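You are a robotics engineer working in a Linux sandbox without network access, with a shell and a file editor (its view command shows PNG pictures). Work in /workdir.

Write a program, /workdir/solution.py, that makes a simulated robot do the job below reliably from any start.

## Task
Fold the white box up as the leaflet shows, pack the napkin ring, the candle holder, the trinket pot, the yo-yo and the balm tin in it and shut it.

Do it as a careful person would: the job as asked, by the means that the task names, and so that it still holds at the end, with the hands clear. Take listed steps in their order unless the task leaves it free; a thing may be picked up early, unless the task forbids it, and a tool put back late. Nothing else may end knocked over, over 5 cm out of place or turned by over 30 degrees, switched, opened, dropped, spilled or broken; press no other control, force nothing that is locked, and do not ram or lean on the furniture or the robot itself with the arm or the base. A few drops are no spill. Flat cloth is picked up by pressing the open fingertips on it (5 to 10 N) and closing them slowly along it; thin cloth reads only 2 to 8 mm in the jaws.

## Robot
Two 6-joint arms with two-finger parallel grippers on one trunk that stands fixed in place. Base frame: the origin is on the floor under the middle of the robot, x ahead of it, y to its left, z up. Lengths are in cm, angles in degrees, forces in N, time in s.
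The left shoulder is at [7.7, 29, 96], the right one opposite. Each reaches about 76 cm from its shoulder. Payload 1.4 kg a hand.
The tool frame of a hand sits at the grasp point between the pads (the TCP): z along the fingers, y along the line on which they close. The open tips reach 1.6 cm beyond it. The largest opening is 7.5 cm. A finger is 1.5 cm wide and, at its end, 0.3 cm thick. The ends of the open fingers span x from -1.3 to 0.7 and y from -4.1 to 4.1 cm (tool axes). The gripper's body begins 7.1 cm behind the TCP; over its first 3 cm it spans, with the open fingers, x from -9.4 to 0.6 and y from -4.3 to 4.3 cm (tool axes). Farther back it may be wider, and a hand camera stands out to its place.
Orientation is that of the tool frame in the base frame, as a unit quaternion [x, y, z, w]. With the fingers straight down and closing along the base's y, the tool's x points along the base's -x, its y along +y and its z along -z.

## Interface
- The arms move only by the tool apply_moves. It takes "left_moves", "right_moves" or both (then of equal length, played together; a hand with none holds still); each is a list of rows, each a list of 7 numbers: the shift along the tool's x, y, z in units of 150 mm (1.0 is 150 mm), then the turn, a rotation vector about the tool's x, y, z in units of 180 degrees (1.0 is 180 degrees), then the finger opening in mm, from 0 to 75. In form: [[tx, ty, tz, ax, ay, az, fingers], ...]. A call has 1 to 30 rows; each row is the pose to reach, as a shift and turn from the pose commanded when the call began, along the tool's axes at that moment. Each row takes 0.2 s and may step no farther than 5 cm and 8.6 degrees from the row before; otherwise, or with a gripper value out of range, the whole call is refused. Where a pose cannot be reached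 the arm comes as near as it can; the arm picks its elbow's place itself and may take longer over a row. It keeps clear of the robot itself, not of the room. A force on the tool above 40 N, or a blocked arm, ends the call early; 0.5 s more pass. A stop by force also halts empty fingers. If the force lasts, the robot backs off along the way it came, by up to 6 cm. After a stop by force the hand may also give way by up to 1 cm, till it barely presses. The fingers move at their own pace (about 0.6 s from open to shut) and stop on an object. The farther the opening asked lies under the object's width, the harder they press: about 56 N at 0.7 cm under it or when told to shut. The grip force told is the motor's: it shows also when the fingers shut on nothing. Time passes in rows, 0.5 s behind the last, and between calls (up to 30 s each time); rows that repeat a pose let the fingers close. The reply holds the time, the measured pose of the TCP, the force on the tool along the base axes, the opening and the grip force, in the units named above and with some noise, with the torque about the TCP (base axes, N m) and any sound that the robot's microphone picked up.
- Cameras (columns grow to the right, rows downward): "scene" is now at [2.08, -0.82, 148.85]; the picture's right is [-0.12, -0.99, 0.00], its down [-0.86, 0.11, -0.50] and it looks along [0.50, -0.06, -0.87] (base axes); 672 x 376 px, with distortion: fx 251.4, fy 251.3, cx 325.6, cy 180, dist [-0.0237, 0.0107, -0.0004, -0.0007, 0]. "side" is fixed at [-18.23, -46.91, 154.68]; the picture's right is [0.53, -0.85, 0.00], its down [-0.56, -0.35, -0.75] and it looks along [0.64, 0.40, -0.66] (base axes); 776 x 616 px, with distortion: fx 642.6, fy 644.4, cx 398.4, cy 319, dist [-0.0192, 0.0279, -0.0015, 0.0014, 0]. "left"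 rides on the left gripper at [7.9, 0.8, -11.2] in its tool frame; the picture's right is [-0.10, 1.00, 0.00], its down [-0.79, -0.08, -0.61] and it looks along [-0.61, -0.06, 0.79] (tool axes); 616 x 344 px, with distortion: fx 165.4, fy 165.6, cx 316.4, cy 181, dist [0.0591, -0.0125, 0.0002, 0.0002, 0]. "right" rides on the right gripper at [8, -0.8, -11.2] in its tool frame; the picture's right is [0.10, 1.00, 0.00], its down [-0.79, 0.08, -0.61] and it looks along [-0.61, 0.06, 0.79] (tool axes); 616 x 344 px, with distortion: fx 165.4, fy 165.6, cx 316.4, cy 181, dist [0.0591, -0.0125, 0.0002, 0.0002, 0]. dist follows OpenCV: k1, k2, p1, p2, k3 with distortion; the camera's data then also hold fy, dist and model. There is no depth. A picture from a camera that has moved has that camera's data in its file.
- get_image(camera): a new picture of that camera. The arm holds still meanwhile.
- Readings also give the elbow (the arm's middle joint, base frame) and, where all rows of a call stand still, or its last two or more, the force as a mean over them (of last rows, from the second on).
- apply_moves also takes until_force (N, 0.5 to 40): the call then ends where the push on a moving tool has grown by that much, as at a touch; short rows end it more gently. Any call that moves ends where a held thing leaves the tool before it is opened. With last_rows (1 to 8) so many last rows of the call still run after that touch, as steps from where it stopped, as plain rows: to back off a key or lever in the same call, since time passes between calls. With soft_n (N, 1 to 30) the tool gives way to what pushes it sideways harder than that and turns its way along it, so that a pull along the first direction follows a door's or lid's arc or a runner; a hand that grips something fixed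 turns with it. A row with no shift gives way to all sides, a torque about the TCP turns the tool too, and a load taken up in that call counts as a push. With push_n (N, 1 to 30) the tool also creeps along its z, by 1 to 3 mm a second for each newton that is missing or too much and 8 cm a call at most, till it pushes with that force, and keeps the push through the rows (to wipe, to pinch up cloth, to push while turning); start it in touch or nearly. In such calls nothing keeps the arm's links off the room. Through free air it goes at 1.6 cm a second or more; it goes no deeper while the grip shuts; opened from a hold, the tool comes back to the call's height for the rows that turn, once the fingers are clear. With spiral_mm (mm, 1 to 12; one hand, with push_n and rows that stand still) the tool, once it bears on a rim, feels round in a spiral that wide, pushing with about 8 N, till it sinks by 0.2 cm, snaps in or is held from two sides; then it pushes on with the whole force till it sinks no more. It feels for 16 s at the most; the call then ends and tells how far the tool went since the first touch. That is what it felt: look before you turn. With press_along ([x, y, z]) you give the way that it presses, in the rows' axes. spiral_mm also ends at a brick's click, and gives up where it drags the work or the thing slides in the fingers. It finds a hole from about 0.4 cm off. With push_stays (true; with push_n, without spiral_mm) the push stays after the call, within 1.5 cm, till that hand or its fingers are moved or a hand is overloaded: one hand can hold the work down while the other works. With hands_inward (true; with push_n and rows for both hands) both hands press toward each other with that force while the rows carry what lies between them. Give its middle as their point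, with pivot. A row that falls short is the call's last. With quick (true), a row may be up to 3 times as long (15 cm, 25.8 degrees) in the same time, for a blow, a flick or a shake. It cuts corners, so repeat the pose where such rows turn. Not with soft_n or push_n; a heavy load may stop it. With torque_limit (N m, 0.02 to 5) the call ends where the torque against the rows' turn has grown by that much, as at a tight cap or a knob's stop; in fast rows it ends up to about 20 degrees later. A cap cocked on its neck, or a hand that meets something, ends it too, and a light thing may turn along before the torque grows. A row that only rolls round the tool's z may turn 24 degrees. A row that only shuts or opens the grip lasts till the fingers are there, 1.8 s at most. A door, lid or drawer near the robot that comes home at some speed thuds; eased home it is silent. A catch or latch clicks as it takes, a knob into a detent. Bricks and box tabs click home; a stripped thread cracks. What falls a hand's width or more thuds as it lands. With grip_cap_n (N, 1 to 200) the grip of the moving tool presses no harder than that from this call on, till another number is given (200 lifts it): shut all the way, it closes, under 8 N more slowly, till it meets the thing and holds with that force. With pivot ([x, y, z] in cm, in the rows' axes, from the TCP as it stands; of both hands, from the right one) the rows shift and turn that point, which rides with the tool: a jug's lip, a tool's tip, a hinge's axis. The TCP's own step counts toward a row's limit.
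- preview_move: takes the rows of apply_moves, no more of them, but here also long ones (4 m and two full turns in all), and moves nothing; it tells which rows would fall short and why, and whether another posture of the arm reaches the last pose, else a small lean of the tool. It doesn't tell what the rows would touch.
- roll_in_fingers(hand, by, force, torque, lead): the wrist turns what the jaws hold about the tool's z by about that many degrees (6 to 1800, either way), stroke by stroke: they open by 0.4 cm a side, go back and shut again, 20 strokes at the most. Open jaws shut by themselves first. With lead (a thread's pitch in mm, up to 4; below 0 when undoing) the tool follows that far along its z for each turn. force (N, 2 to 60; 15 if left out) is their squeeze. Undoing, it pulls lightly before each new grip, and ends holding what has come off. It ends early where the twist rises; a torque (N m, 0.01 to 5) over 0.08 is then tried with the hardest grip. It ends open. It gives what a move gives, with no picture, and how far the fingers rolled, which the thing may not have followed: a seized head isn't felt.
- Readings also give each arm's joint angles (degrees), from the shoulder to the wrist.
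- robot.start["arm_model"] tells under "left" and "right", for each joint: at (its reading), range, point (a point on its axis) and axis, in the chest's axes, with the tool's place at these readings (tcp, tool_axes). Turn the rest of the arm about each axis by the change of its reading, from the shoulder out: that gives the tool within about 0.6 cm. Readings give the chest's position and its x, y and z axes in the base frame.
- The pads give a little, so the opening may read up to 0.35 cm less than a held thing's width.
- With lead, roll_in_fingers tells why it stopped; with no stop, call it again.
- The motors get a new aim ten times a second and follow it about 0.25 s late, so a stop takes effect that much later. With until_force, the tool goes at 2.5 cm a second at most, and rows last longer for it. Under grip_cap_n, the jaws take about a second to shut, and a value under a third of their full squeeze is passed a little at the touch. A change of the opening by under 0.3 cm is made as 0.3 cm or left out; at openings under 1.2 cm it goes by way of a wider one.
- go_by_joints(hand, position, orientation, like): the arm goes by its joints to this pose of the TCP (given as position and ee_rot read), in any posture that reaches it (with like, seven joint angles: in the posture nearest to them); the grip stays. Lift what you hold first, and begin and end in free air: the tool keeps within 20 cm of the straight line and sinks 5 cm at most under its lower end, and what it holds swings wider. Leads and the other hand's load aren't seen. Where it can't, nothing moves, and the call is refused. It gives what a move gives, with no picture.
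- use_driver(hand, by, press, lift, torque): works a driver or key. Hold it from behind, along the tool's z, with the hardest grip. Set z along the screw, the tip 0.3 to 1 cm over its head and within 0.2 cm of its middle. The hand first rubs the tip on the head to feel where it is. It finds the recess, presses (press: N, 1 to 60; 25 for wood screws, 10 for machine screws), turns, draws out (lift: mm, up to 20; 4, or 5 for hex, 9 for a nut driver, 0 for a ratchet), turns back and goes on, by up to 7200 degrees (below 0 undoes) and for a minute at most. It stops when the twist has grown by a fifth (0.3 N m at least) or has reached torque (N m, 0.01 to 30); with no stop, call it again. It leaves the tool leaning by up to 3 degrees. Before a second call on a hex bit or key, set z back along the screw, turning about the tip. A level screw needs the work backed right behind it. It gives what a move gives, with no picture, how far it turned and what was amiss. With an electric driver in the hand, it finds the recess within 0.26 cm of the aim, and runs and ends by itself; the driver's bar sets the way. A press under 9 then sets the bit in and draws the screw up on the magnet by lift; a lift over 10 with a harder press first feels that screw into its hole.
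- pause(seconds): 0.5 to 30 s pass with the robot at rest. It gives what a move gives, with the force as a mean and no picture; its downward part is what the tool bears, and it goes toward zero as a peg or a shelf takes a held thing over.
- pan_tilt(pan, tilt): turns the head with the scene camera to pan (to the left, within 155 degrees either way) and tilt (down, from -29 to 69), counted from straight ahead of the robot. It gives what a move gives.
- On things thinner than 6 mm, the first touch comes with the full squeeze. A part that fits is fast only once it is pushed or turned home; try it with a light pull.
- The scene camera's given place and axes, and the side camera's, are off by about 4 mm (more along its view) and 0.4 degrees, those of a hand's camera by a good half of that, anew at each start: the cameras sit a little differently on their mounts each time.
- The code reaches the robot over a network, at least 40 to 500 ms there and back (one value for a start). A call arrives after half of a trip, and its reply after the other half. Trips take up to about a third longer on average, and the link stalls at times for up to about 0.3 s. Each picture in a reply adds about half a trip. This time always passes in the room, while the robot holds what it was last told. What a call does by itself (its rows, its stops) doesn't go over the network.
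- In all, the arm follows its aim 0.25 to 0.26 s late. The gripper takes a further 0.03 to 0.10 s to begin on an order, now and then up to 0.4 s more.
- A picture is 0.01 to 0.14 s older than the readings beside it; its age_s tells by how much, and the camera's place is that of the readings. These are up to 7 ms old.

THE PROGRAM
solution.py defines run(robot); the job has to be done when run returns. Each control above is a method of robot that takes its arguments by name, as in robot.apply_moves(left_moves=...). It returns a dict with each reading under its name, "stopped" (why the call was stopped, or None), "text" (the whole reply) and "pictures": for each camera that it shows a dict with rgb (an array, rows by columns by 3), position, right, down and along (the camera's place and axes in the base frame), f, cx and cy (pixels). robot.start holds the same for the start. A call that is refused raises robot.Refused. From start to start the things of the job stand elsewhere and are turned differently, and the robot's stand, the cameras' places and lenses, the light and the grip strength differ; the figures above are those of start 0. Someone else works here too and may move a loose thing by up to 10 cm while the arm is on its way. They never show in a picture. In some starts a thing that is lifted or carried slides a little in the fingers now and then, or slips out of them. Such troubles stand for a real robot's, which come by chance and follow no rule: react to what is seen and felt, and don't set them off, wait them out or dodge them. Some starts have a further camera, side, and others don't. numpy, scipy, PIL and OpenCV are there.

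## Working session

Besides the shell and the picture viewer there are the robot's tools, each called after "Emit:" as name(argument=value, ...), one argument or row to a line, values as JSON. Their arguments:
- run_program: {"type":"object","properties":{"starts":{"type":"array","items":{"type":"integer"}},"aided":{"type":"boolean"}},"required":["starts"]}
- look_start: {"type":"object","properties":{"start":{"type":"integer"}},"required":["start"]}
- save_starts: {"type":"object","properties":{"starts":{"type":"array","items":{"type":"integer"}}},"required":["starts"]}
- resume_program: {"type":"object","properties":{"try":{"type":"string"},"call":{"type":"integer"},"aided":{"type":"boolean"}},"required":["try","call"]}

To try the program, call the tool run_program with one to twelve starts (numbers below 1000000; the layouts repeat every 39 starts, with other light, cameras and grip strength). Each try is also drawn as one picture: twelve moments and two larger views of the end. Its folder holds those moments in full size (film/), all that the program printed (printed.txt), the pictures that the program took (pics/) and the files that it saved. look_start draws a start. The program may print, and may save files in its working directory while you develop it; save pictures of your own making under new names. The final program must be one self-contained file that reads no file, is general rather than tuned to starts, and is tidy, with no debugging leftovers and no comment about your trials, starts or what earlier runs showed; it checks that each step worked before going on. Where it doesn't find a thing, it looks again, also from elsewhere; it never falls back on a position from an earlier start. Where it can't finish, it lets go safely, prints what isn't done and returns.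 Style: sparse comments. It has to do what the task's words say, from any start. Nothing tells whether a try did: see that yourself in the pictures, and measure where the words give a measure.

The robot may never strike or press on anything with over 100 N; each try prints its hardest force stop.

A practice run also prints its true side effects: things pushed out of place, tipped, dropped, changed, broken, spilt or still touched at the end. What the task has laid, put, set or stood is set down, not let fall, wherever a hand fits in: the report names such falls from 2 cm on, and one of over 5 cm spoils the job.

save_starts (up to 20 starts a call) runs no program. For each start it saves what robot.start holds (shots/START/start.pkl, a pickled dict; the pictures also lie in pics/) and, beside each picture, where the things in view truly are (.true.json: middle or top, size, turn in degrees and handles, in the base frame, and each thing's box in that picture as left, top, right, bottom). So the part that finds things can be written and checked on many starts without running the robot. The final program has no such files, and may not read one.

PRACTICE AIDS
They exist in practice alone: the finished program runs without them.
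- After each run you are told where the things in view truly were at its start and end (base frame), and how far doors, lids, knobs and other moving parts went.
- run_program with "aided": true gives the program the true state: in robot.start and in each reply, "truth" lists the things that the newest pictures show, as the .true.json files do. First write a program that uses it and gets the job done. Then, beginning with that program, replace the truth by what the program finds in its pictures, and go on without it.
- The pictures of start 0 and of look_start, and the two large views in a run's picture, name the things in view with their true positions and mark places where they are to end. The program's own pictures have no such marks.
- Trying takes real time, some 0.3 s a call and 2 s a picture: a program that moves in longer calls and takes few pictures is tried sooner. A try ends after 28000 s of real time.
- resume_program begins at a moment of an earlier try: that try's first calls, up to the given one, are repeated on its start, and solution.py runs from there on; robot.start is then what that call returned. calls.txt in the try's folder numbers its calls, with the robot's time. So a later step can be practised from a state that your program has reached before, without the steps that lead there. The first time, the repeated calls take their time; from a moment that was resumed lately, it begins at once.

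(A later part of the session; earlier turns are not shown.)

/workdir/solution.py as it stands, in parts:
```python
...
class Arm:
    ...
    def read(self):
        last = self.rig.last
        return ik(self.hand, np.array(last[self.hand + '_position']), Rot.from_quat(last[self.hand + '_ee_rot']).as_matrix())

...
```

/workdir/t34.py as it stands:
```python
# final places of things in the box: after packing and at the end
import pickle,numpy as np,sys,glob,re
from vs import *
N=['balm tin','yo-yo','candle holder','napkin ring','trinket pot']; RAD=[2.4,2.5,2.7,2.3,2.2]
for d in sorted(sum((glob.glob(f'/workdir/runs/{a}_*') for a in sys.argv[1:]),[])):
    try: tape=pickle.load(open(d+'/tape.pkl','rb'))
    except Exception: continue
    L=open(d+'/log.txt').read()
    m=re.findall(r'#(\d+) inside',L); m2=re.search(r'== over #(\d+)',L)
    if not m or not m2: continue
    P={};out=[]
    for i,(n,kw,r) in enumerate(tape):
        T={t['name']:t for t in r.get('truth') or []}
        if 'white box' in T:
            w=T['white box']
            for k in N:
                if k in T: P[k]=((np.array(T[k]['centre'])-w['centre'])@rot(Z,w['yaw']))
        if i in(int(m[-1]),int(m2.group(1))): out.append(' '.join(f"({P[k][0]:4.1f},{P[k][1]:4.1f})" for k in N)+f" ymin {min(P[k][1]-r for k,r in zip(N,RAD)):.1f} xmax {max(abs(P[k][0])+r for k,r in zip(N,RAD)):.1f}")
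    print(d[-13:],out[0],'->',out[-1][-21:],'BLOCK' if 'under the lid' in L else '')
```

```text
The box is folded, packed and shut.

start 1181: the program ran to its end; ended at 1050 s after 650 calls; force stops 0; side effects: none; picture: runs/080_start1181/film.png
truly, at the start (base frame, cm): white box middle [39.6, 16.5, 74.1], turned -30.0 degrees; napkin ring middle [45.8, -22.6, 75.0], turned 144.0 degrees; white box inside top [39.7, 16.7, 74.3], turned -30.0 degrees; candle holder middle [29.2, -15.4, 75.0], turned 82.0 degrees; trinket pot middle [35.6, -24.1, 75.1], turned -53.0 degrees; yo-yo middle [50.0, -12.5, 75.1], turned 48.0 degrees; balm tin middle [31.3, -7.0, 74.9], turned 131.0 degrees; white box front wall middle [34.3, 7.5, 74.1], turned to -0.0 degrees (shut 90.0, open 0.0); white box wall top middle [32.8, 5.0, 74.1], turned to -0.0 degrees (shut 90.0, open 0.0); white box inner wall middle [31.4, 2.5, 74.1], turned to -0.0 degrees (shut 90.0, open 0.0); white box left front ear middle [25.5, 12.6, 74.1], turned to -0.0 degrees (shut 90.0, open 0.0); white box right front ear middle [43.1, 2.3, 74.1], turned to -0.0 degrees (shut 90.0, open 0.0); white box left side middle [30.7, 21.7, 74.1], turned to -0.0 degrees (shut 90.0, open 0.0); white box right side middle [48.4, 11.4, 74.1], turned to -0.0 degrees (shut 90.0, open 0.0); white box back wall middle [44.8, 25.6, 74.1], turned to -0.0 degrees (shut 90.0, open 0.0); white box left back ear middle [36.0, 30.7, 74.1], turned to 0.0 degrees (shut 90.0, open 0.0)
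truly, at the end (base frame, cm): white box middle [39.6, -1.8, 74.1], turned -2.0 degrees; napkin ring middle [35.7, -4.5, 75.3], turned -143.0 degrees; white box inside top [39.6, -1.6, 74.3], turned -2.0 degrees; candle holder middle [43.2, -5.0, 75.3], turned 99.0 degrees; trinket pot middle [40.0, -0.5, 75.4], turned 25.0 degrees; yo-yo middle [36.5, 2.9, 75.4], turned 106.0 degrees; balm tin middle [43.5, 3.0, 75.2], turned 173.0 degrees; white box wall top middle [39.4, -9.4, 79.2], turned to 91.6 degrees (shut 90.0, open 0.0); white box left front ear middle [34.7, -9.3, 76.7], turned to 89.6 degrees (shut 90.0, open 0.0); white box front wall middle [39.4, -9.7, 76.7], turned to 89.5 degrees (shut 90.0, open 0.0)
truly, parts that move: white box front wall turns from 90 (shut) to 0 (open) degrees: -0 at the start, -0.4 to 90.5 on the way, 89.5 at the end; white box wall top turns from 90 (shut) to 0 (open) degrees: -0 at the start, -0.5 to 92.2 on the way, 91.6 at the end; white box inner wall turns from 90 (shut) to 0 (open) degrees: -0 at the start, -0 to 127.8 on the way, 88.8 at the end; white box left front ear turns from 90 (shut) to 0 (open) degrees: -0 at the start, -67.2 to 164.9 on the way, 89.6 at the end; white box right front ear turns from 90 (shut) to 0 (open) degrees: -0 at the start, -73 to 166.1 on the way, 89.6 at the end; white box left side turns from 90 (shut) to 0 (open) degrees: -0 at the start, -0 to 157.6 on the way, 89.4 at the end; white box right side turns from 90 (shut) to 0 (open) degrees: -0 at the start, -0 to 159.6 on the way, 89.4 at the end; white box back wall turns from 90 (shut) to 0 (open) degrees: -0 at the start, -0.2 to 90.5 on the way, 87.6 at the end
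The box is folded, packed and shut.

start 1183: the program ran to its end; ended at 1467 s after 825 calls; force stops 2, the hardest at 40 N; side effects: none; picture: runs/080_start1183/film.png
truly, at the start (base frame, cm): white box middle [38.9, 32.3, 74.1], turned 13.0 degrees; napkin ring middle [60.7, 4.5, 75.0], turned -154.0 degrees; white box inside top [38.9, 32.5, 74.3], turned 13.0 degrees; candle holder middle [62.7, -11.9, 75.0], turned 85.0 degrees; trinket pot middle [30.2, -10.4, 75.1], turned -15.0 degrees; yo-yo middle [43.7, 2.7, 75.1], turned 1.0 degrees; balm tin middle [42.3, -18.4, 74.9], turned 19.0 degrees; white box left front ear middle [31.4, 19.7, 74.1], turned to -0.0 degrees (shut 90.0, open 0.0); white box left side middle [28.9, 29.9, 74.1], turned to -0.0 degrees (shut 90.0, open 0.0); white box front wall middle [41.3, 22.1, 74.1], turned to -0.0 degrees (shut 90.0, open 0.0); white box wall top middle [42.0, 19.3, 74.1], turned to -0.0 degrees (shut 90.0, open 0.0); white box inner wall middle [42.6, 16.5, 74.1], turned to -0.0 degrees (shut 90.0, open 0.0); white box left back ear middle [26.6, 40.1, 74.1], turned to 0.0 degrees (shut 90.0, open 0.0); white box back wall middle [36.5, 42.5, 74.1], turned to -0.0 degrees (shut 90.0, open 0.0); white box right front ear middle [51.2, 24.4, 74.1], turned to -0.0 degrees (shut 90.0, open 0.0); white box right side middle [48.8, 34.7, 74.1], turned to -0.0 degrees (shut 90.0, open 0.0)
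truly, at the end (base frame, cm): white box middle [39.0, -2.2, 74.1], turned -1.0 degrees; napkin ring middle [35.0, -5.0, 75.3], turned -131.0 degrees; white box inside top [39.0, -2.0, 74.3], turned -1.0 degrees; candle holder middle [43.2, -5.4, 75.3], turned 149.0 degrees; trinket pot middle [38.9, -1.3, 75.4], turned 20.0 degrees; yo-yo middle [35.7, 2.4, 75.4], turned 44.0 degrees; balm tin middle [43.1, 2.3, 75.2], turned 85.0 degrees; white box wall top middle [38.9, -9.8, 79.2], turned to 91.9 degrees (shut 90.0, open 0.0); white box left front ear middle [34.2, -9.7, 76.7], turned to 89.6 degrees (shut 90.0, open 0.0); white box front wall middle [38.9, -10.1, 76.7], turned to 89.5 degrees (shut 90.0, open 0.0); white box inner wall middle [38.9, -9.5, 76.7], turned to 88.3 degrees (shut 90.0, open 0.0); white box lid flap middle [38.9, -9.0, 77.1], turned to 85.9 degrees (shut 90.0, open 0.0)
truly, parts that move: white box left front ear turns from 90 (shut) to 0 (open) degrees: -0 at the start, -73.7 to 163.9 on the way, 89.6 at the end; white box left side turns from 90 (shut) to 0 (open) degrees: -0 at the start, -0 to 159.6 on the way, 89.4 at the end; white box front wall turns from 90 (shut) to 0 (open) degrees: -0 at the start, -0.6 to 90.5 on the way, 89.5 at the end; white box wall top turns from 90 (shut) to 0 (open) degrees: -0 at the start, -0.9 to 92.1 on the way, 91.9 at the end; white box inner wall turns from 90 (shut) to 0 (open) degrees: -0 at the start, -0 to 127.1 on the way, 88.3 at the end; white box left back ear turns from 90 (shut) to 0 (open) degrees: 0 at the start, -73.6 to 165.7 on the way, 89.5 at the end; white box back wall turns from 90 (shut) to 0 (open) degrees: -0 at the start, -0.2 to 90.5 on the way, 87.6 at the end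; white box right front ear turns from 90 (shut) to 0 (open) degrees: -0 at the start, -68.9 to 167.2 on the way, 89.6 at the end
The box is folded, packed and shut.

start 1184: the program ran to its end; ended at 1104 s after 659 calls; force stops 0; side effects: none; picture: runs/080_start1184/film.png
truly, at the start (base frame, cm): white box middle [50.3, 19.4, 74.1], turned 8.0 degrees; napkin ring middle [61.0, -18.7, 75.0], turned 159.0 degrees; white box inside top [50.3, 19.6, 74.3], turned 8.0 degrees; candle holder middle [41.1, -8.7, 75.0], turned 68.0 degrees; trinket pot middle [55.6, -6.6, 75.1], turned 16.0 degrees; yo-yo middle [35.9, 1.2, 75.1], turned -36.0 degrees; balm tin middle [62.0, 4.1, 74.9], turned 61.0 degrees; white box left side middle [40.2, 18.1, 74.1], turned to -0.0 degrees (shut 90.0, open 0.0); white box left front ear middle [41.5, 7.7, 74.1], turned to -0.0 degrees (shut 90.0, open 0.0); white box left back ear middle [38.8, 28.4, 74.1], turned to 0.0 degrees (shut 90.0, open 0.0); white box inner wall middle [52.4, 3.3, 74.1], turned to -0.0 degrees (shut 90.0, open 0.0); white box wall top middle [52.0, 6.1, 74.1], turned to -0.0 degrees (shut 90.0, open 0.0); white box front wall middle [51.6, 9.0, 74.1], turned to -0.0 degrees (shut 90.0, open 0.0); white box back wall middle [48.9, 29.8, 74.1], turned to -0.0 degrees (shut 90.0, open 0.0); white box left lid wing middle [38.5, 38.8, 74.1], turned to 0.0 degrees (shut 90.0, open 0.0); white box lid middle [47.6, 39.6, 74.1], turned to 0.0 degrees (shut 90.0, open 0.0)
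truly, at the end (base frame, cm): white box middle [39.3, -2.2, 74.1], turned -3.0 degrees; napkin ring middle [35.4, -4.7, 75.3], turned -131.0 degrees; white box inside top [39.3, -2.1, 74.3], turned -3.0 degrees; candle holder middle [42.9, -5.4, 75.3], turned 115.0 degrees; trinket pot middle [39.6, -0.5, 75.4], turned 77.0 degrees; yo-yo middle [36.0, 2.8, 75.4], turned 13.0 degrees; balm tin middle [43.1, 2.6, 75.2], turned 113.0 degrees; white box wall top middle [38.9, -9.8, 79.2], turned to 91.1 degrees (shut 90.0, open 0.0); white box left front ear middle [34.1, -9.5, 76.7], turned to 89.6 degrees (shut 90.0, open 0.0); white box front wall middle [38.8, -10.1, 76.7], turned to 89.5 degrees (shut 90.0, open 0.0); white box inner wall middle [38.9, -9.5, 76.7], turned to 89.1 degrees (shut 90.0, open 0.0); white box lid flap middle [38.9, -9.0, 77.2], turned to 86.3 degrees (shut 90.0, open 0.0)
truly, parts that move: white box left side turns from 90 (shut) to 0 (open) degrees: -0 at the start, -0 to 157.2 on the way, 89.3 at the end; white box left front ear turns from 90 (shut) to 0 (open) degrees: -0 at the start, -64 to 164.5 on the way, 89.6 at the end; white box left back ear turns from 90 (shut) to 0 (open) degrees: 0 at the start, -63.9 to 166.5 on the way, 89.4 at the end; white box inner wall turns from 90 (shut) to 0 (open) degrees: -0 at the start, -0 to 125.9 on the way, 89.1 at the end; white box wall top turns from 90 (shut) to 0 (open) degrees: -0 at the start, -1.6 to 91.5 on the way, 91.1 at the end; white box front wall turns from 90 (shut) to 0 (open) degrees: -0 at the start, -0.4 to 90.5 on the way, 89.5 at the end; white box back wall turns from 90 (shut) to 0 (open) degrees: -0 at the start, -0.4 to 90.5 on the way, 87.5 at the end;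 white box left lid wing turns from 90 (shut) to 0 (open) degrees: 0 at the start, 0 to 172 on the way, 92.3 at the end
The box is folded, packed and shut.

start 1186: the program ran to its end; ended at 1096 s after 726 calls; force stops 1, the hardest at 40 N; side effects: none; picture: runs/080_start1186/film.png
truly, at the start (base frame, cm): white box middle [38.7, 12.3, 74.1], turned 34.0 degrees; napkin ring middle [41.2, -27.9, 75.0], turned 173.0 degrees; white box inside top [38.6, 12.4, 74.3], turned 34.0 degrees; candle holder middle [48.4, -14.5, 75.0], turned -20.0 degrees; trinket pot middle [28.3, -7.6, 75.1], turned -2.0 degrees; yo-yo middle [59.2, -11.1, 75.1], turned 44.0 degrees; balm tin middle [35.5, -13.6, 74.9], turned -153.0 degrees; white box left side middle [30.2, 6.6, 74.1], turned to -0.0 degrees (shut 90.0, open 0.0); white box left back ear middle [24.5, 15.3, 74.1], turned to 0.0 degrees (shut 90.0, open 0.0); white box back wall middle [32.9, 21.0, 74.1], turned to -0.0 degrees (shut 90.0, open 0.0); white box left front ear middle [36.0, -2.1, 74.1], turned to -0.0 degrees (shut 90.0, open 0.0); white box front wall middle [44.5, 3.6, 74.1], turned to -0.0 degrees (shut 90.0, open 0.0); white box left lid wing middle [19.6, 24.5, 74.1], turned to 0.0 degrees (shut 90.0, open 0.0); white box right side middle [47.2, 17.9, 74.1], turned to -0.0 degrees (shut 90.0, open 0.0); white box lid middle [27.4, 29.3, 74.1], turned to 0.0 degrees (shut 90.0, open 0.0); white box right back ear middle [41.4, 26.6, 74.1], turned to 0.0 degrees (shut 90.0, open 0.0)
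truly, at the end (base frame, cm): white box middle [38.8, -1.2, 74.1], turned 1.0 degrees; napkin ring middle [34.7, -4.8, 75.3], turned -106.0 degrees; white box inside top [38.8, -1.1, 74.3], turned 1.0 degrees; candle holder middle [42.8, -4.4, 75.3], turned 62.0 degrees; trinket pot middle [37.9, -0.2, 75.4], turned 30.0 degrees; yo-yo middle [34.5, 3.4, 75.4], turned 113.0 degrees; balm tin middle [42.5, 3.6, 75.2], turned -98.0 degrees; new sleeve middle [34.0, 80.0, 77.0], turned -90.0 degrees; white box wall top middle [38.9, -8.9, 79.2], turned to 91.5 degrees (shut 90.0, open 0.0); white box left front ear middle [34.2, -8.9, 76.7], turned to 89.6 degrees (shut 90.0, open 0.0); white box front wall middle [38.9, -9.2, 76.7], turned to 89.4 degrees (shut 90.0, open 0.0)
truly, parts that move: white box left side turns from 90 (shut) to 0 (open) degrees: -0 at the start, -0 to 157.1 on the way, 89.5 at the end; white box left back ear turns from 90 (shut) to 0 (open) degrees: 0 at the start, -65.7 to 166 on the way, 89.5 at the end; white box back wall turns from 90 (shut) to 0 (open) degrees: -0 at the start, -0.2 to 90.5 on the way, 89 at the end; white box left front ear turns from 90 (shut) to 0 (open) degrees: -0 at the start, -65.7 to 163.6 on the way, 89.6 at the end; white box front wall turns from 90 (shut) to 0 (open) degrees: -0 at the start, -0.4 to 90.5 on the way, 89.4 at the end; white box left lid wing turns from 90 (shut) to 0 (open) degrees: 0 at the start, 0 to 172 on the way, 91.7 at the end; white box right side turns from 90 (shut) to 0 (open) degrees: -0 at the start, -0.1 to 159.4 on the way, 89.3 at the end; white box lid turns from 90 (shut) to 0 (open) degrees: 0 at the start, -0.4 to 92.9 on the way, 92.8 at the end
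The box is folded, packed and shut.

start 1187: the program ran to its end; ended at 1269 s after 668 calls; force stops 0; side effects: none; picture: runs/080_start1187/film.png
truly, at the start (base frame, cm): white box middle [50.7, 19.2, 74.1], turned -11.0 degrees; napkin ring middle [49.5, -8.1, 75.0], turned 144.0 degrees; white box inside top [50.7, 19.3, 74.3], turned -11.0 degrees; candle holder middle [62.2, -20.7, 75.0], turned -106.0 degrees; trinket pot middle [37.5, -11.6, 75.1], turned -17.0 degrees; yo-yo middle [46.6, -16.7, 75.1], turned 144.0 degrees; balm tin middle [63.4, -1.6, 74.9], turned -77.0 degrees; white box left front ear middle [38.7, 10.8, 74.1], turned to -0.0 degrees (shut 90.0, open 0.0); white box left side middle [40.6, 21.1, 74.1], turned to -0.0 degrees (shut 90.0, open 0.0); white box inner wall middle [47.6, 3.2, 74.1], turned to -0.0 degrees (shut 90.0, open 0.0); white box wall top middle [48.2, 6.0, 74.1], turned to -0.0 degrees (shut 90.0, open 0.0); white box front wall middle [48.7, 8.9, 74.1], turned to -0.0 degrees (shut 90.0, open 0.0); white box left back ear middle [42.6, 31.3, 74.1], turned to 0.0 degrees (shut 90.0, open 0.0); white box right front ear middle [58.7, 6.9, 74.1], turned to -0.0 degrees (shut 90.0, open 0.0); white box back wall middle [52.7, 29.5, 74.1], turned to -0.0 degrees (shut 90.0, open 0.0); white box right side middle [60.7, 17.2, 74.1], turned to -0.0 degrees (shut 90.0, open 0.0)
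truly, at the end (base frame, cm): white box middle [39.0, -1.6, 74.1], turned -1.0 degrees; napkin ring middle [34.8, -4.6, 75.3], turned -158.0 degrees; white box inside top [39.0, -1.4, 74.3], turned -1.0 degrees; candle holder middle [42.9, -4.5, 75.3], turned -32.0 degrees; trinket pot middle [38.5, -0.4, 75.4], turned 43.0 degrees; yo-yo middle [35.4, 3.3, 75.4], turned -148.0 degrees; balm tin middle [42.6, 3.4, 75.2], turned -34.0 degrees; white box wall top middle [38.9, -9.2, 79.2], turned to 91.4 degrees (shut 90.0, open 0.0); white box left front ear middle [34.2, -9.1, 76.7], turned to 89.6 degrees (shut 90.0, open 0.0); white box front wall middle [38.9, -9.5, 76.7], turned to 89.5 degrees (shut 90.0, open 0.0)
truly, parts that move: white box left front ear turns from 90 (shut) to 0 (open) degrees: -0 at the start, -71.7 to 164.7 on the way, 89.6 at the end; white box left side turns from 90 (shut) to 0 (open) degrees: -0 at the start, -0 to 159.2 on the way, 89.3 at the end; white box inner wall turns from 90 (shut) to 0 (open) degrees: -0 at the start, -0 to 127 on the way, 89 at the end; white box wall top turns from 90 (shut) to 0 (open) degrees: -0 at the start, -0.4 to 91.5 on the way, 91.4 at the end; white box front wall turns from 90 (shut) to 0 (open) degrees: -0 at the start, -0.2 to 90.5 on the way, 89.5 at the end; white box left back ear turns from 90 (shut) to 0 (open) degrees: 0 at the start, -71.7 to 165.4 on the way, 89.5 at the end; white box right front ear turns from 90 (shut) to 0 (open) degrees: -0 at the start, -71.8 to 165.4 on the way, 89.6 at the end; white box back wall turns from 90 (shut) to 0 (open) degrees: -0 at the start, -0.2 to 90.5 on the way, 87.6 at the end
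The box is folded, packed and shut.
```

```bash
cd /workdir && for d in runs/080_*; do echo $d; grep -h -E "FAILED|push off" $d/log.txt; done; python3 t34.py 080; cat build.sh; wc -l src/*.py
```

```text
runs/080_start1170
runs/080_start1173
  FAILED Blocked('stopped in row 6 (left hand): the force on the tool passed its limit at 40 N (the readings are from after the stop); the commanded pose is now the measured one')
runs/080_start1175
runs/080_start1176
runs/080_start1178
runs/080_start1179
  FAILED Blocked('stopped in row 9 (left hand): the force on the tool passed its limit at 40 N (the readings are from after the stop); the commanded pose is now the measured one')
  FAILED Moved('the balm tin is not in the fingers')
== push off 7.7 -0.6 #635 t=986 real=1320
runs/080_start1180
runs/080_start1181
runs/080_start1183
  FAILED Blocked('stopped in row 5 (left hand): the force on the tool passed its limit at 40 N (the readings are from after the stop); the commanded pose is now the measured one')
  FAILED Blocked('stopped in row 5 (left hand): the force on the tool passed its limit at 40 N (the readings are from after the stop); the commanded pose is now the measured one')
  FAILED Blocked('left hand out of reach, approached as far as the arm can')
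runs/080_start1184
  FAILED Moved('the yo-yo is not in the fingers')
runs/080_start1186
  FAILED Blocked('stopped in row 6 (left hand): the force on the tool passed its limit at 40 N (the readings are from after the stop); the commanded pose is now the measured one')
== push off 7.7 -1.2 #638 t=937 real=1287
== push off 2.3 -7.5 #648 t=950 real=1306
runs/080_start1187
080_start1170 ( 3.9, 4.9) (-3.2, 4.7) ( 4.0,-3.1) (-3.9,-3.2) (-0.7, 0.7) ymin -5.8 xmax 6.7 -> 9) ymin -5.8 xmax 6.7 
080_start1173 ( 3.8, 4.6) (-3.3, 4.5) ( 3.9,-3.4) (-4.0,-3.2) (-0.5, 0.6) ymin -6.1 xmax 6.6 -> 8) ymin -6.2 xmax 6.5 
080_start1175 ( 3.6, 5.4) (-3.7, 4.0) ( 3.6,-2.6) (-4.0,-2.8) ( 0.8, 1.7) ymin -5.3 xmax 6.3 -> 6) ymin -5.4 xmax 6.3 
080_start1176 ( 3.6, 5.2) (-3.6, 4.9) ( 3.8,-2.6) (-3.9,-2.8) (-0.4, 1.4) ymin -5.3 xmax 6.5 -> 8) ymin -5.3 xmax 6.5 
080_start1178 ( 3.8, 5.0) (-3.4, 4.3) ( 3.6,-2.8) (-3.9,-3.0) ( 0.7, 1.4) ymin -5.5 xmax 6.3 -> 3) ymin -5.5 xmax 6.3 
080_start1179 ( 3.9, 4.3) (-3.5, 4.6) ( 3.9,-3.1) (-4.0,-3.3) (-0.7, 0.4) ymin -5.8 xmax 6.6 -> 3) ymin -5.8 xmax 6.6 
080_start1180 ( 3.8, 5.1) (-3.1, 4.9) ( 3.9,-3.2) (-4.1,-3.1) (-0.7, 0.9) ymin -5.9 xmax 6.6 -> 0) ymin -6.0 xmax 6.6 
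080_start1181 ( 3.7, 4.8) (-3.3, 4.6) ( 3.7,-3.0) (-3.8,-2.8) ( 0.1, 1.1) ymin -5.7 xmax 6.4 -> 3) ymin -5.7 xmax 6.4 
080_start1183 ( 4.1, 4.5) (-3.2, 4.5) ( 4.2,-3.1) (-3.9,-2.7) (-0.2, 0.8) ymin -5.8 xmax 6.9 -> 0) ymin -5.8 xmax 6.9 
080_start1184 ( 3.5, 5.3) (-3.4, 4.7) ( 3.9,-2.8) (-3.8,-2.5) ( 0.2, 1.7) ymin -5.5 xmax 6.6 -> 8) ymin -5.5 xmax 6.6 
080_start1186 ( 3.8, 4.7) (-4.2, 4.7) ( 3.9,-3.0) (-4.1,-3.4) (-1.1, 0.8) ymin -5.7 xmax 6.7 -> 1) ymin -5.8 xmax 6.7 
080_start1187 ( 3.5, 5.2) (-3.7, 4.7) ( 3.9,-2.7) (-4.1,-3.1) (-0.7, 1.1) ymin -5.4 xmax 6.6 -> 2) ymin -5.4 xmax 6.6 
#!/bin/bash
# build.sh [extra.py|-] [try tapeidx]   dev build;  build.sh final
cd /workdir
if [ "$1" = final ]; then cat src/[0-8]*.py | grep -v '#D$' > solution.py; exit; fi
cat src/[0-8]*.py > solution.py
if [ -n "$1" ] && [ "$1" != - ]; then cat $1 >> solution.py; fi
if [ -n "$2" ]; then echo "RESUME=('$2',$3)" >> solution.py; else echo "RESUME=None" >> solution.py; fi
cat src/99_dev.py >> solution.py
    33 src/00_head.py
    79 src/10_kin.py
    84 src/20_box.py
   281 src/30_see.py
    80 src/35_room.py
   149 src/40_arm.py
   163 src/50_rig.py
   231 src/60_hands.py
   268 src/70_fold.py
   227 src/74_pack.py
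   166 src/77_close.py
   225 src/80_main.py
    51 src/99_dev.py
  2037 total
```

```bash
cd /workdir && ./build.sh final && python3 -c "import ast;ast.parse(open('solution.py').read())" && wc solution.py && grep -n -E "truth|open\(|DEV|log\(" solution.py | head; cp solution.py final_081.py; cat src/80_main.py
```

```text
 1915 12193 94806 solution.py
247:        red, green, blue = np.moveaxis(np.log((self.rgb + 4) / (self.wood + 4)), 2, 0)


# ---------------------------------------------------------------- the job

# for work at the box's near side, far side and front: its least x, and its least distance from the leaflet
NEAR, FAR, FRONT = (38.2, 14), (37.4, 16.5), (38.2, 12.5)
SHUTTING_Y = -1.5
# panel: the side of the box that the hands need room on, where the left hand waits, where the right one holds
SWEEPS = {'side L': (NEAR, (-11, 8, 0, lean(-85, 30)), (4, -2, 78, 40)), 'side R': (FAR, (11, 10, 0, lean(-90, 30)), (-3, -2.5, 72, 38)),
          'wing L': (NEAR, (-11, 28, 0, lean(-85, 30)), (3, 17, 72, 29)), 'wing R': (FAR, (11, 30, 0, lean(-90, 30)), (-4, 16, 76, 31)),
          'flap': (NEAR, (0, 36, 0, lean(-45, 25)), (-4, 16, 76, 31))}


class Job(Closer):
    def __init__(self, robot):
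        super().__init__(robot)
        self.room, self.folding_y, self.loose = None, 18., {}
        self.locked = self.lid_touched = False
        self.things, self.packed, self.carried, self.dropped = {}, {}, None, None

    def survey(self):
        DEV.step('survey')  #D
        self.park(*self.arms)
        for pan, tilt in ((10, 60), (25, 55), (-5, 55)):
            self.call('pan_tilt', pan=pan, tilt=tilt)
            view = self.view('scene')
            if self.find_box(view, places(42, 15, 21, 33, 1.5), np.arange(-180, 180, 6)):
                break
        else:
            raise Failed('I cannot find the box')
        self.note_place(view)
        self.room = Room(view, self.box)
        self.learn_arm(self.left, 4)
        self.learn_arm(self.right, 5)
        self.room = Room(self.view('scene'), self.box)
        self.folding_y = self.within_reach(np.clip(self.room.right + 43, 18, 21), (7.5, -3.8, 3.3), lean(86, 44), 43)

    def within_reach(self, y, at, R, bend):
        """Lessen the box's y till the right hand gets to this place on it with its elbow bent so far."""
        for y in y - np.arange(0, 5, .5):
            if self.right.bend(np.add(at, [39, y, TABLE]), R) > bend:
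                break
        return y

    def span(self, y, side):
        """The range of x in which the box leaves the hands room between the robot and the leaflet."""
        leaflet = self.room.far[abs(self.room.ys - y) < 9].min()
        high = min(41, leaflet - side[1])
        return min(side[0], high - 1.6), high

    def station(self, y, side, work_y=0):
        low, high = self.span(y + work_y, side)
        askew = 4 if self.locked or self.box.a['front'] < 20 else 14
        for _ in range(3):
            if low < self.box.c[0] < high and abs(self.box.c[1] - y) < 1.5 and abs(self.box.yaw) < askew:
                return
            (self.tow if self.locked else self.drag)(max(low + .8, high - 2), y)
        raise Failed('the box does not slide into place')

    def clear_things(self):
        """Get the things out of the blank's way, and to where the right hand can take them."""
        y = self.folding_y
        first, last, _ = self.route(self.span(y, NEAR)[0] + .8, y)

        def clear(feet):
            aside = feet[:, 1] < y - np.interp(feet[:, 0], [26, 28, 39, 42], [27.5, 26.2, 26.2, 24.5])
            return aside & (np.min([box.distance(feet) for box in first + last], 0) > 4.2)

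        def anywhere(feet):
            return (self.box.distance(feet) > 4.2) & (np.min([np.linalg.norm(feet - p, axis=1) for p in self.things.values()], 0) > 5)

        self.locate(list(THINGS))
        for _ in range(14):
            amiss = [name for name, foot in sorted(self.things.items(), key=lambda item: item[1][1])
                     if not clear(foot[None] - Y * .7)[0] or not self.best_grip(name, foot, [self.right], [TILTS[name]])]
            if not amiss:
                return
            if not any(self.shift(name, fits) for fits in (clear, anywhere) for name in amiss):
                break
        self.folding_y = min(21, y + 1)
        raise Failed(f'I cannot get the {amiss[0]} out of the way')

    def lay_out(self):
        self.clear_things()
        self.station(self.folding_y, NEAR)
        self.park(*self.arms)
        self.look('scene')
        self.note_place(self.view('scene'))
        self.learn_arm(self.right, 4)
        self.learn_arm(self.left, 6)

    def station_for(self, name):
        side = FAR if name.endswith('R') else NEAR
        if name == 'flap' or 'wing' in name:
            self.station(self.within_reach(SHUTTING_Y, (3, 17, 0), lean(72, 29), 47), side, 22)
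        else:
            self.station(self.folding_y, side)

    def crease(self, name):
        if self.box.a[name] < LEAST_PRY[name]:
            self.station_for(name)
            self.park(self.right)
            self.pry(name)

    def fold(self, name, peak, least, hardest=28):
        more = 0
        for _ in range(5):
            if self.box.a[name] < least:
                self.crease(name)
                self.station_for(name)
                self.hover(self.left, *self.box.pose(*SWEEPS[name][1]))
                self.steady(self.right, *np.subtract(SWEEPS[name][2], np.multiply([0, 1.2, 8, 0], self.crowded)))
                self.sweep(name, peak + more, hardest + more)
                more += 3.5 * (self.box.a[name] > .7 * least)
        if self.box.a[name] < least - 5:
            raise Failed(f'the {name} springs back')

    def turn_in(self, name):
        for gap in (1.6, 1.3, 1.2):
            if self.box.a[name] < 77:
                self.station_for(name)
                if 'back' in name:
                    self.hover(self.left, *self.box.pose(0, 12, 0, lean(-75, 44)))
                    self.steady(self.right, 0, -5.5, 85, 35)
                else:
                    self.hover(self.right, *self.box.pose(0, -16, 0, lean(90, 44)))
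                    self.steady(self.left, 0, 3.7, -88, 31)
                self.fold_ear(self.left if 'back' in name else self.right, name, gap)
        if self.box.a[name] < 70:
            raise Failed(f'the {name} springs back')

    def lock_front(self):
        if not self.locked:
            if self.box.a['front'] < 20:
                self.crease('inner')
            self.station(self.folding_y, FRONT)
            self.hover(self.right, *self.box.pose(0, -16, 0, lean(90, 44)), height=11)
            self.steady(self.left, 0, 3.7, -88, 31)
            self.look_at_sides()
            self.ease_out('side R')
            self.ease_out('side L')
            self.roll_front()
            self.seat_tabs()

    def put_in(self, name):
        self.station(self.folding_y - 10, FRONT)
        self.park(self.left)
        if name not in self.things:
            if not self.look_inside(name):
                self.locate([name])
            elif not (name == self.dropped and self.can_retake(name)):
                return
        self.pack(name)

    def shut(self):
        box = self.box
        if self.lid_touched:
            self.find_lid()
        if box.a['back'] + box.a['lid'] < 163:
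            self.station(SHUTTING_Y, NEAR, 22)
            self.hover(self.left, *box.pose(0, 36, 0, roll(-37, 25)), height=11)
            if box.a['back'] + box.a['lid'] < 112:
                x, y, z = max(((*p[:2], p[2] + THINGS[name][1]) for name, p in self.packed.items()),
                              key=lambda top: 5 * top[2] - math.hypot(*top[:2]))
                self.steady(self.right, x, y, 88, 42, force=18, z=z)
            self.lid_touched = True
            if box.a['back'] < 35:
                self.lift_lid()
            self.raise_lid()
            self.bring_lid_over()
            self.tuck()
        for press in (self.press_lid, self.press_rim):
            press()
            self.find_lid()
            if box.a['back'] < 82 or box.a['back'] + box.a['lid'] < 176:
                raise Failed('the lid does not stay shut')
        self.park(self.right)

    def let_go(self):
        if self.carried:
            (arm, p, R), self.carried = self.carried, None
            self.rise(arm, 8)
            arm.swing(*self.above(arm, p, R, 8))
            arm.to(p, step=1, hold=2)
        self.withdraw()

    def attempt(self, step, *arguments):
        """Do a step; where it goes wrong, let go, look at the box anew and begin it again."""
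        self.loose, self.crowded = {}, 0
        for count in range(7):
            try:
                if count:
                    self.let_go()
                if count and self.room and not self.lid_touched:
                    self.look('scene', loose={name: (min(0, low), max(110, high)) for name, (low, high) in self.loose.items()})
                return step(*arguments)
            except (Failed, ValueError) as why:
                log('  FAILED', repr(why))  #D
                DEV.failed()  #D
                reason = why
        raise reason

    def run(self):
        steps = [('find the box', self.survey), ('make room', self.clear_things), ('lay the blank out', self.lay_out)]
        steps += [(f'crease the {name}', self.crease, name) for name in ('inner', 'side R', 'side L')]
        steps += [(f'fold up the {name}', self.fold, name, 159, 82, 20) for name in ('side L', 'side R')]
        steps += [(f'turn in the {name}', self.turn_in, name) for name in EAR_AZIMUTHS]
        steps += [('lock the front wall', self.lock_front)]
        steps += [(f'pack the {name}', self.put_in, name) for name in THINGS]
        steps += [(f'crease the {name}', self.crease, name) for name in ('flap', 'wing R', 'wing L')]
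        steps += [(f'fold in the {name}', self.fold, name, 174, 88) for name in ('wing L', 'wing R')]
        steps += [('fold in the flap', self.fold, 'flap', 100, 42), ('make room for it', self.clear_walls), ('shut the lid', self.shut)]
        for k, (_, step, *arguments) in enumerate(steps):
            try:
                self.attempt(step, *arguments)
            except (Failed, ValueError) as why:
                print(f'Stopped because {why}. Not done: ' + '; '.join(text for text, *_ in steps[k:]))
                with contextlib.suppress(Failed):
                    self.let_go()
                return
        print('The box is folded, packed and shut.')


def run(robot):
    Job(robot).run()
```

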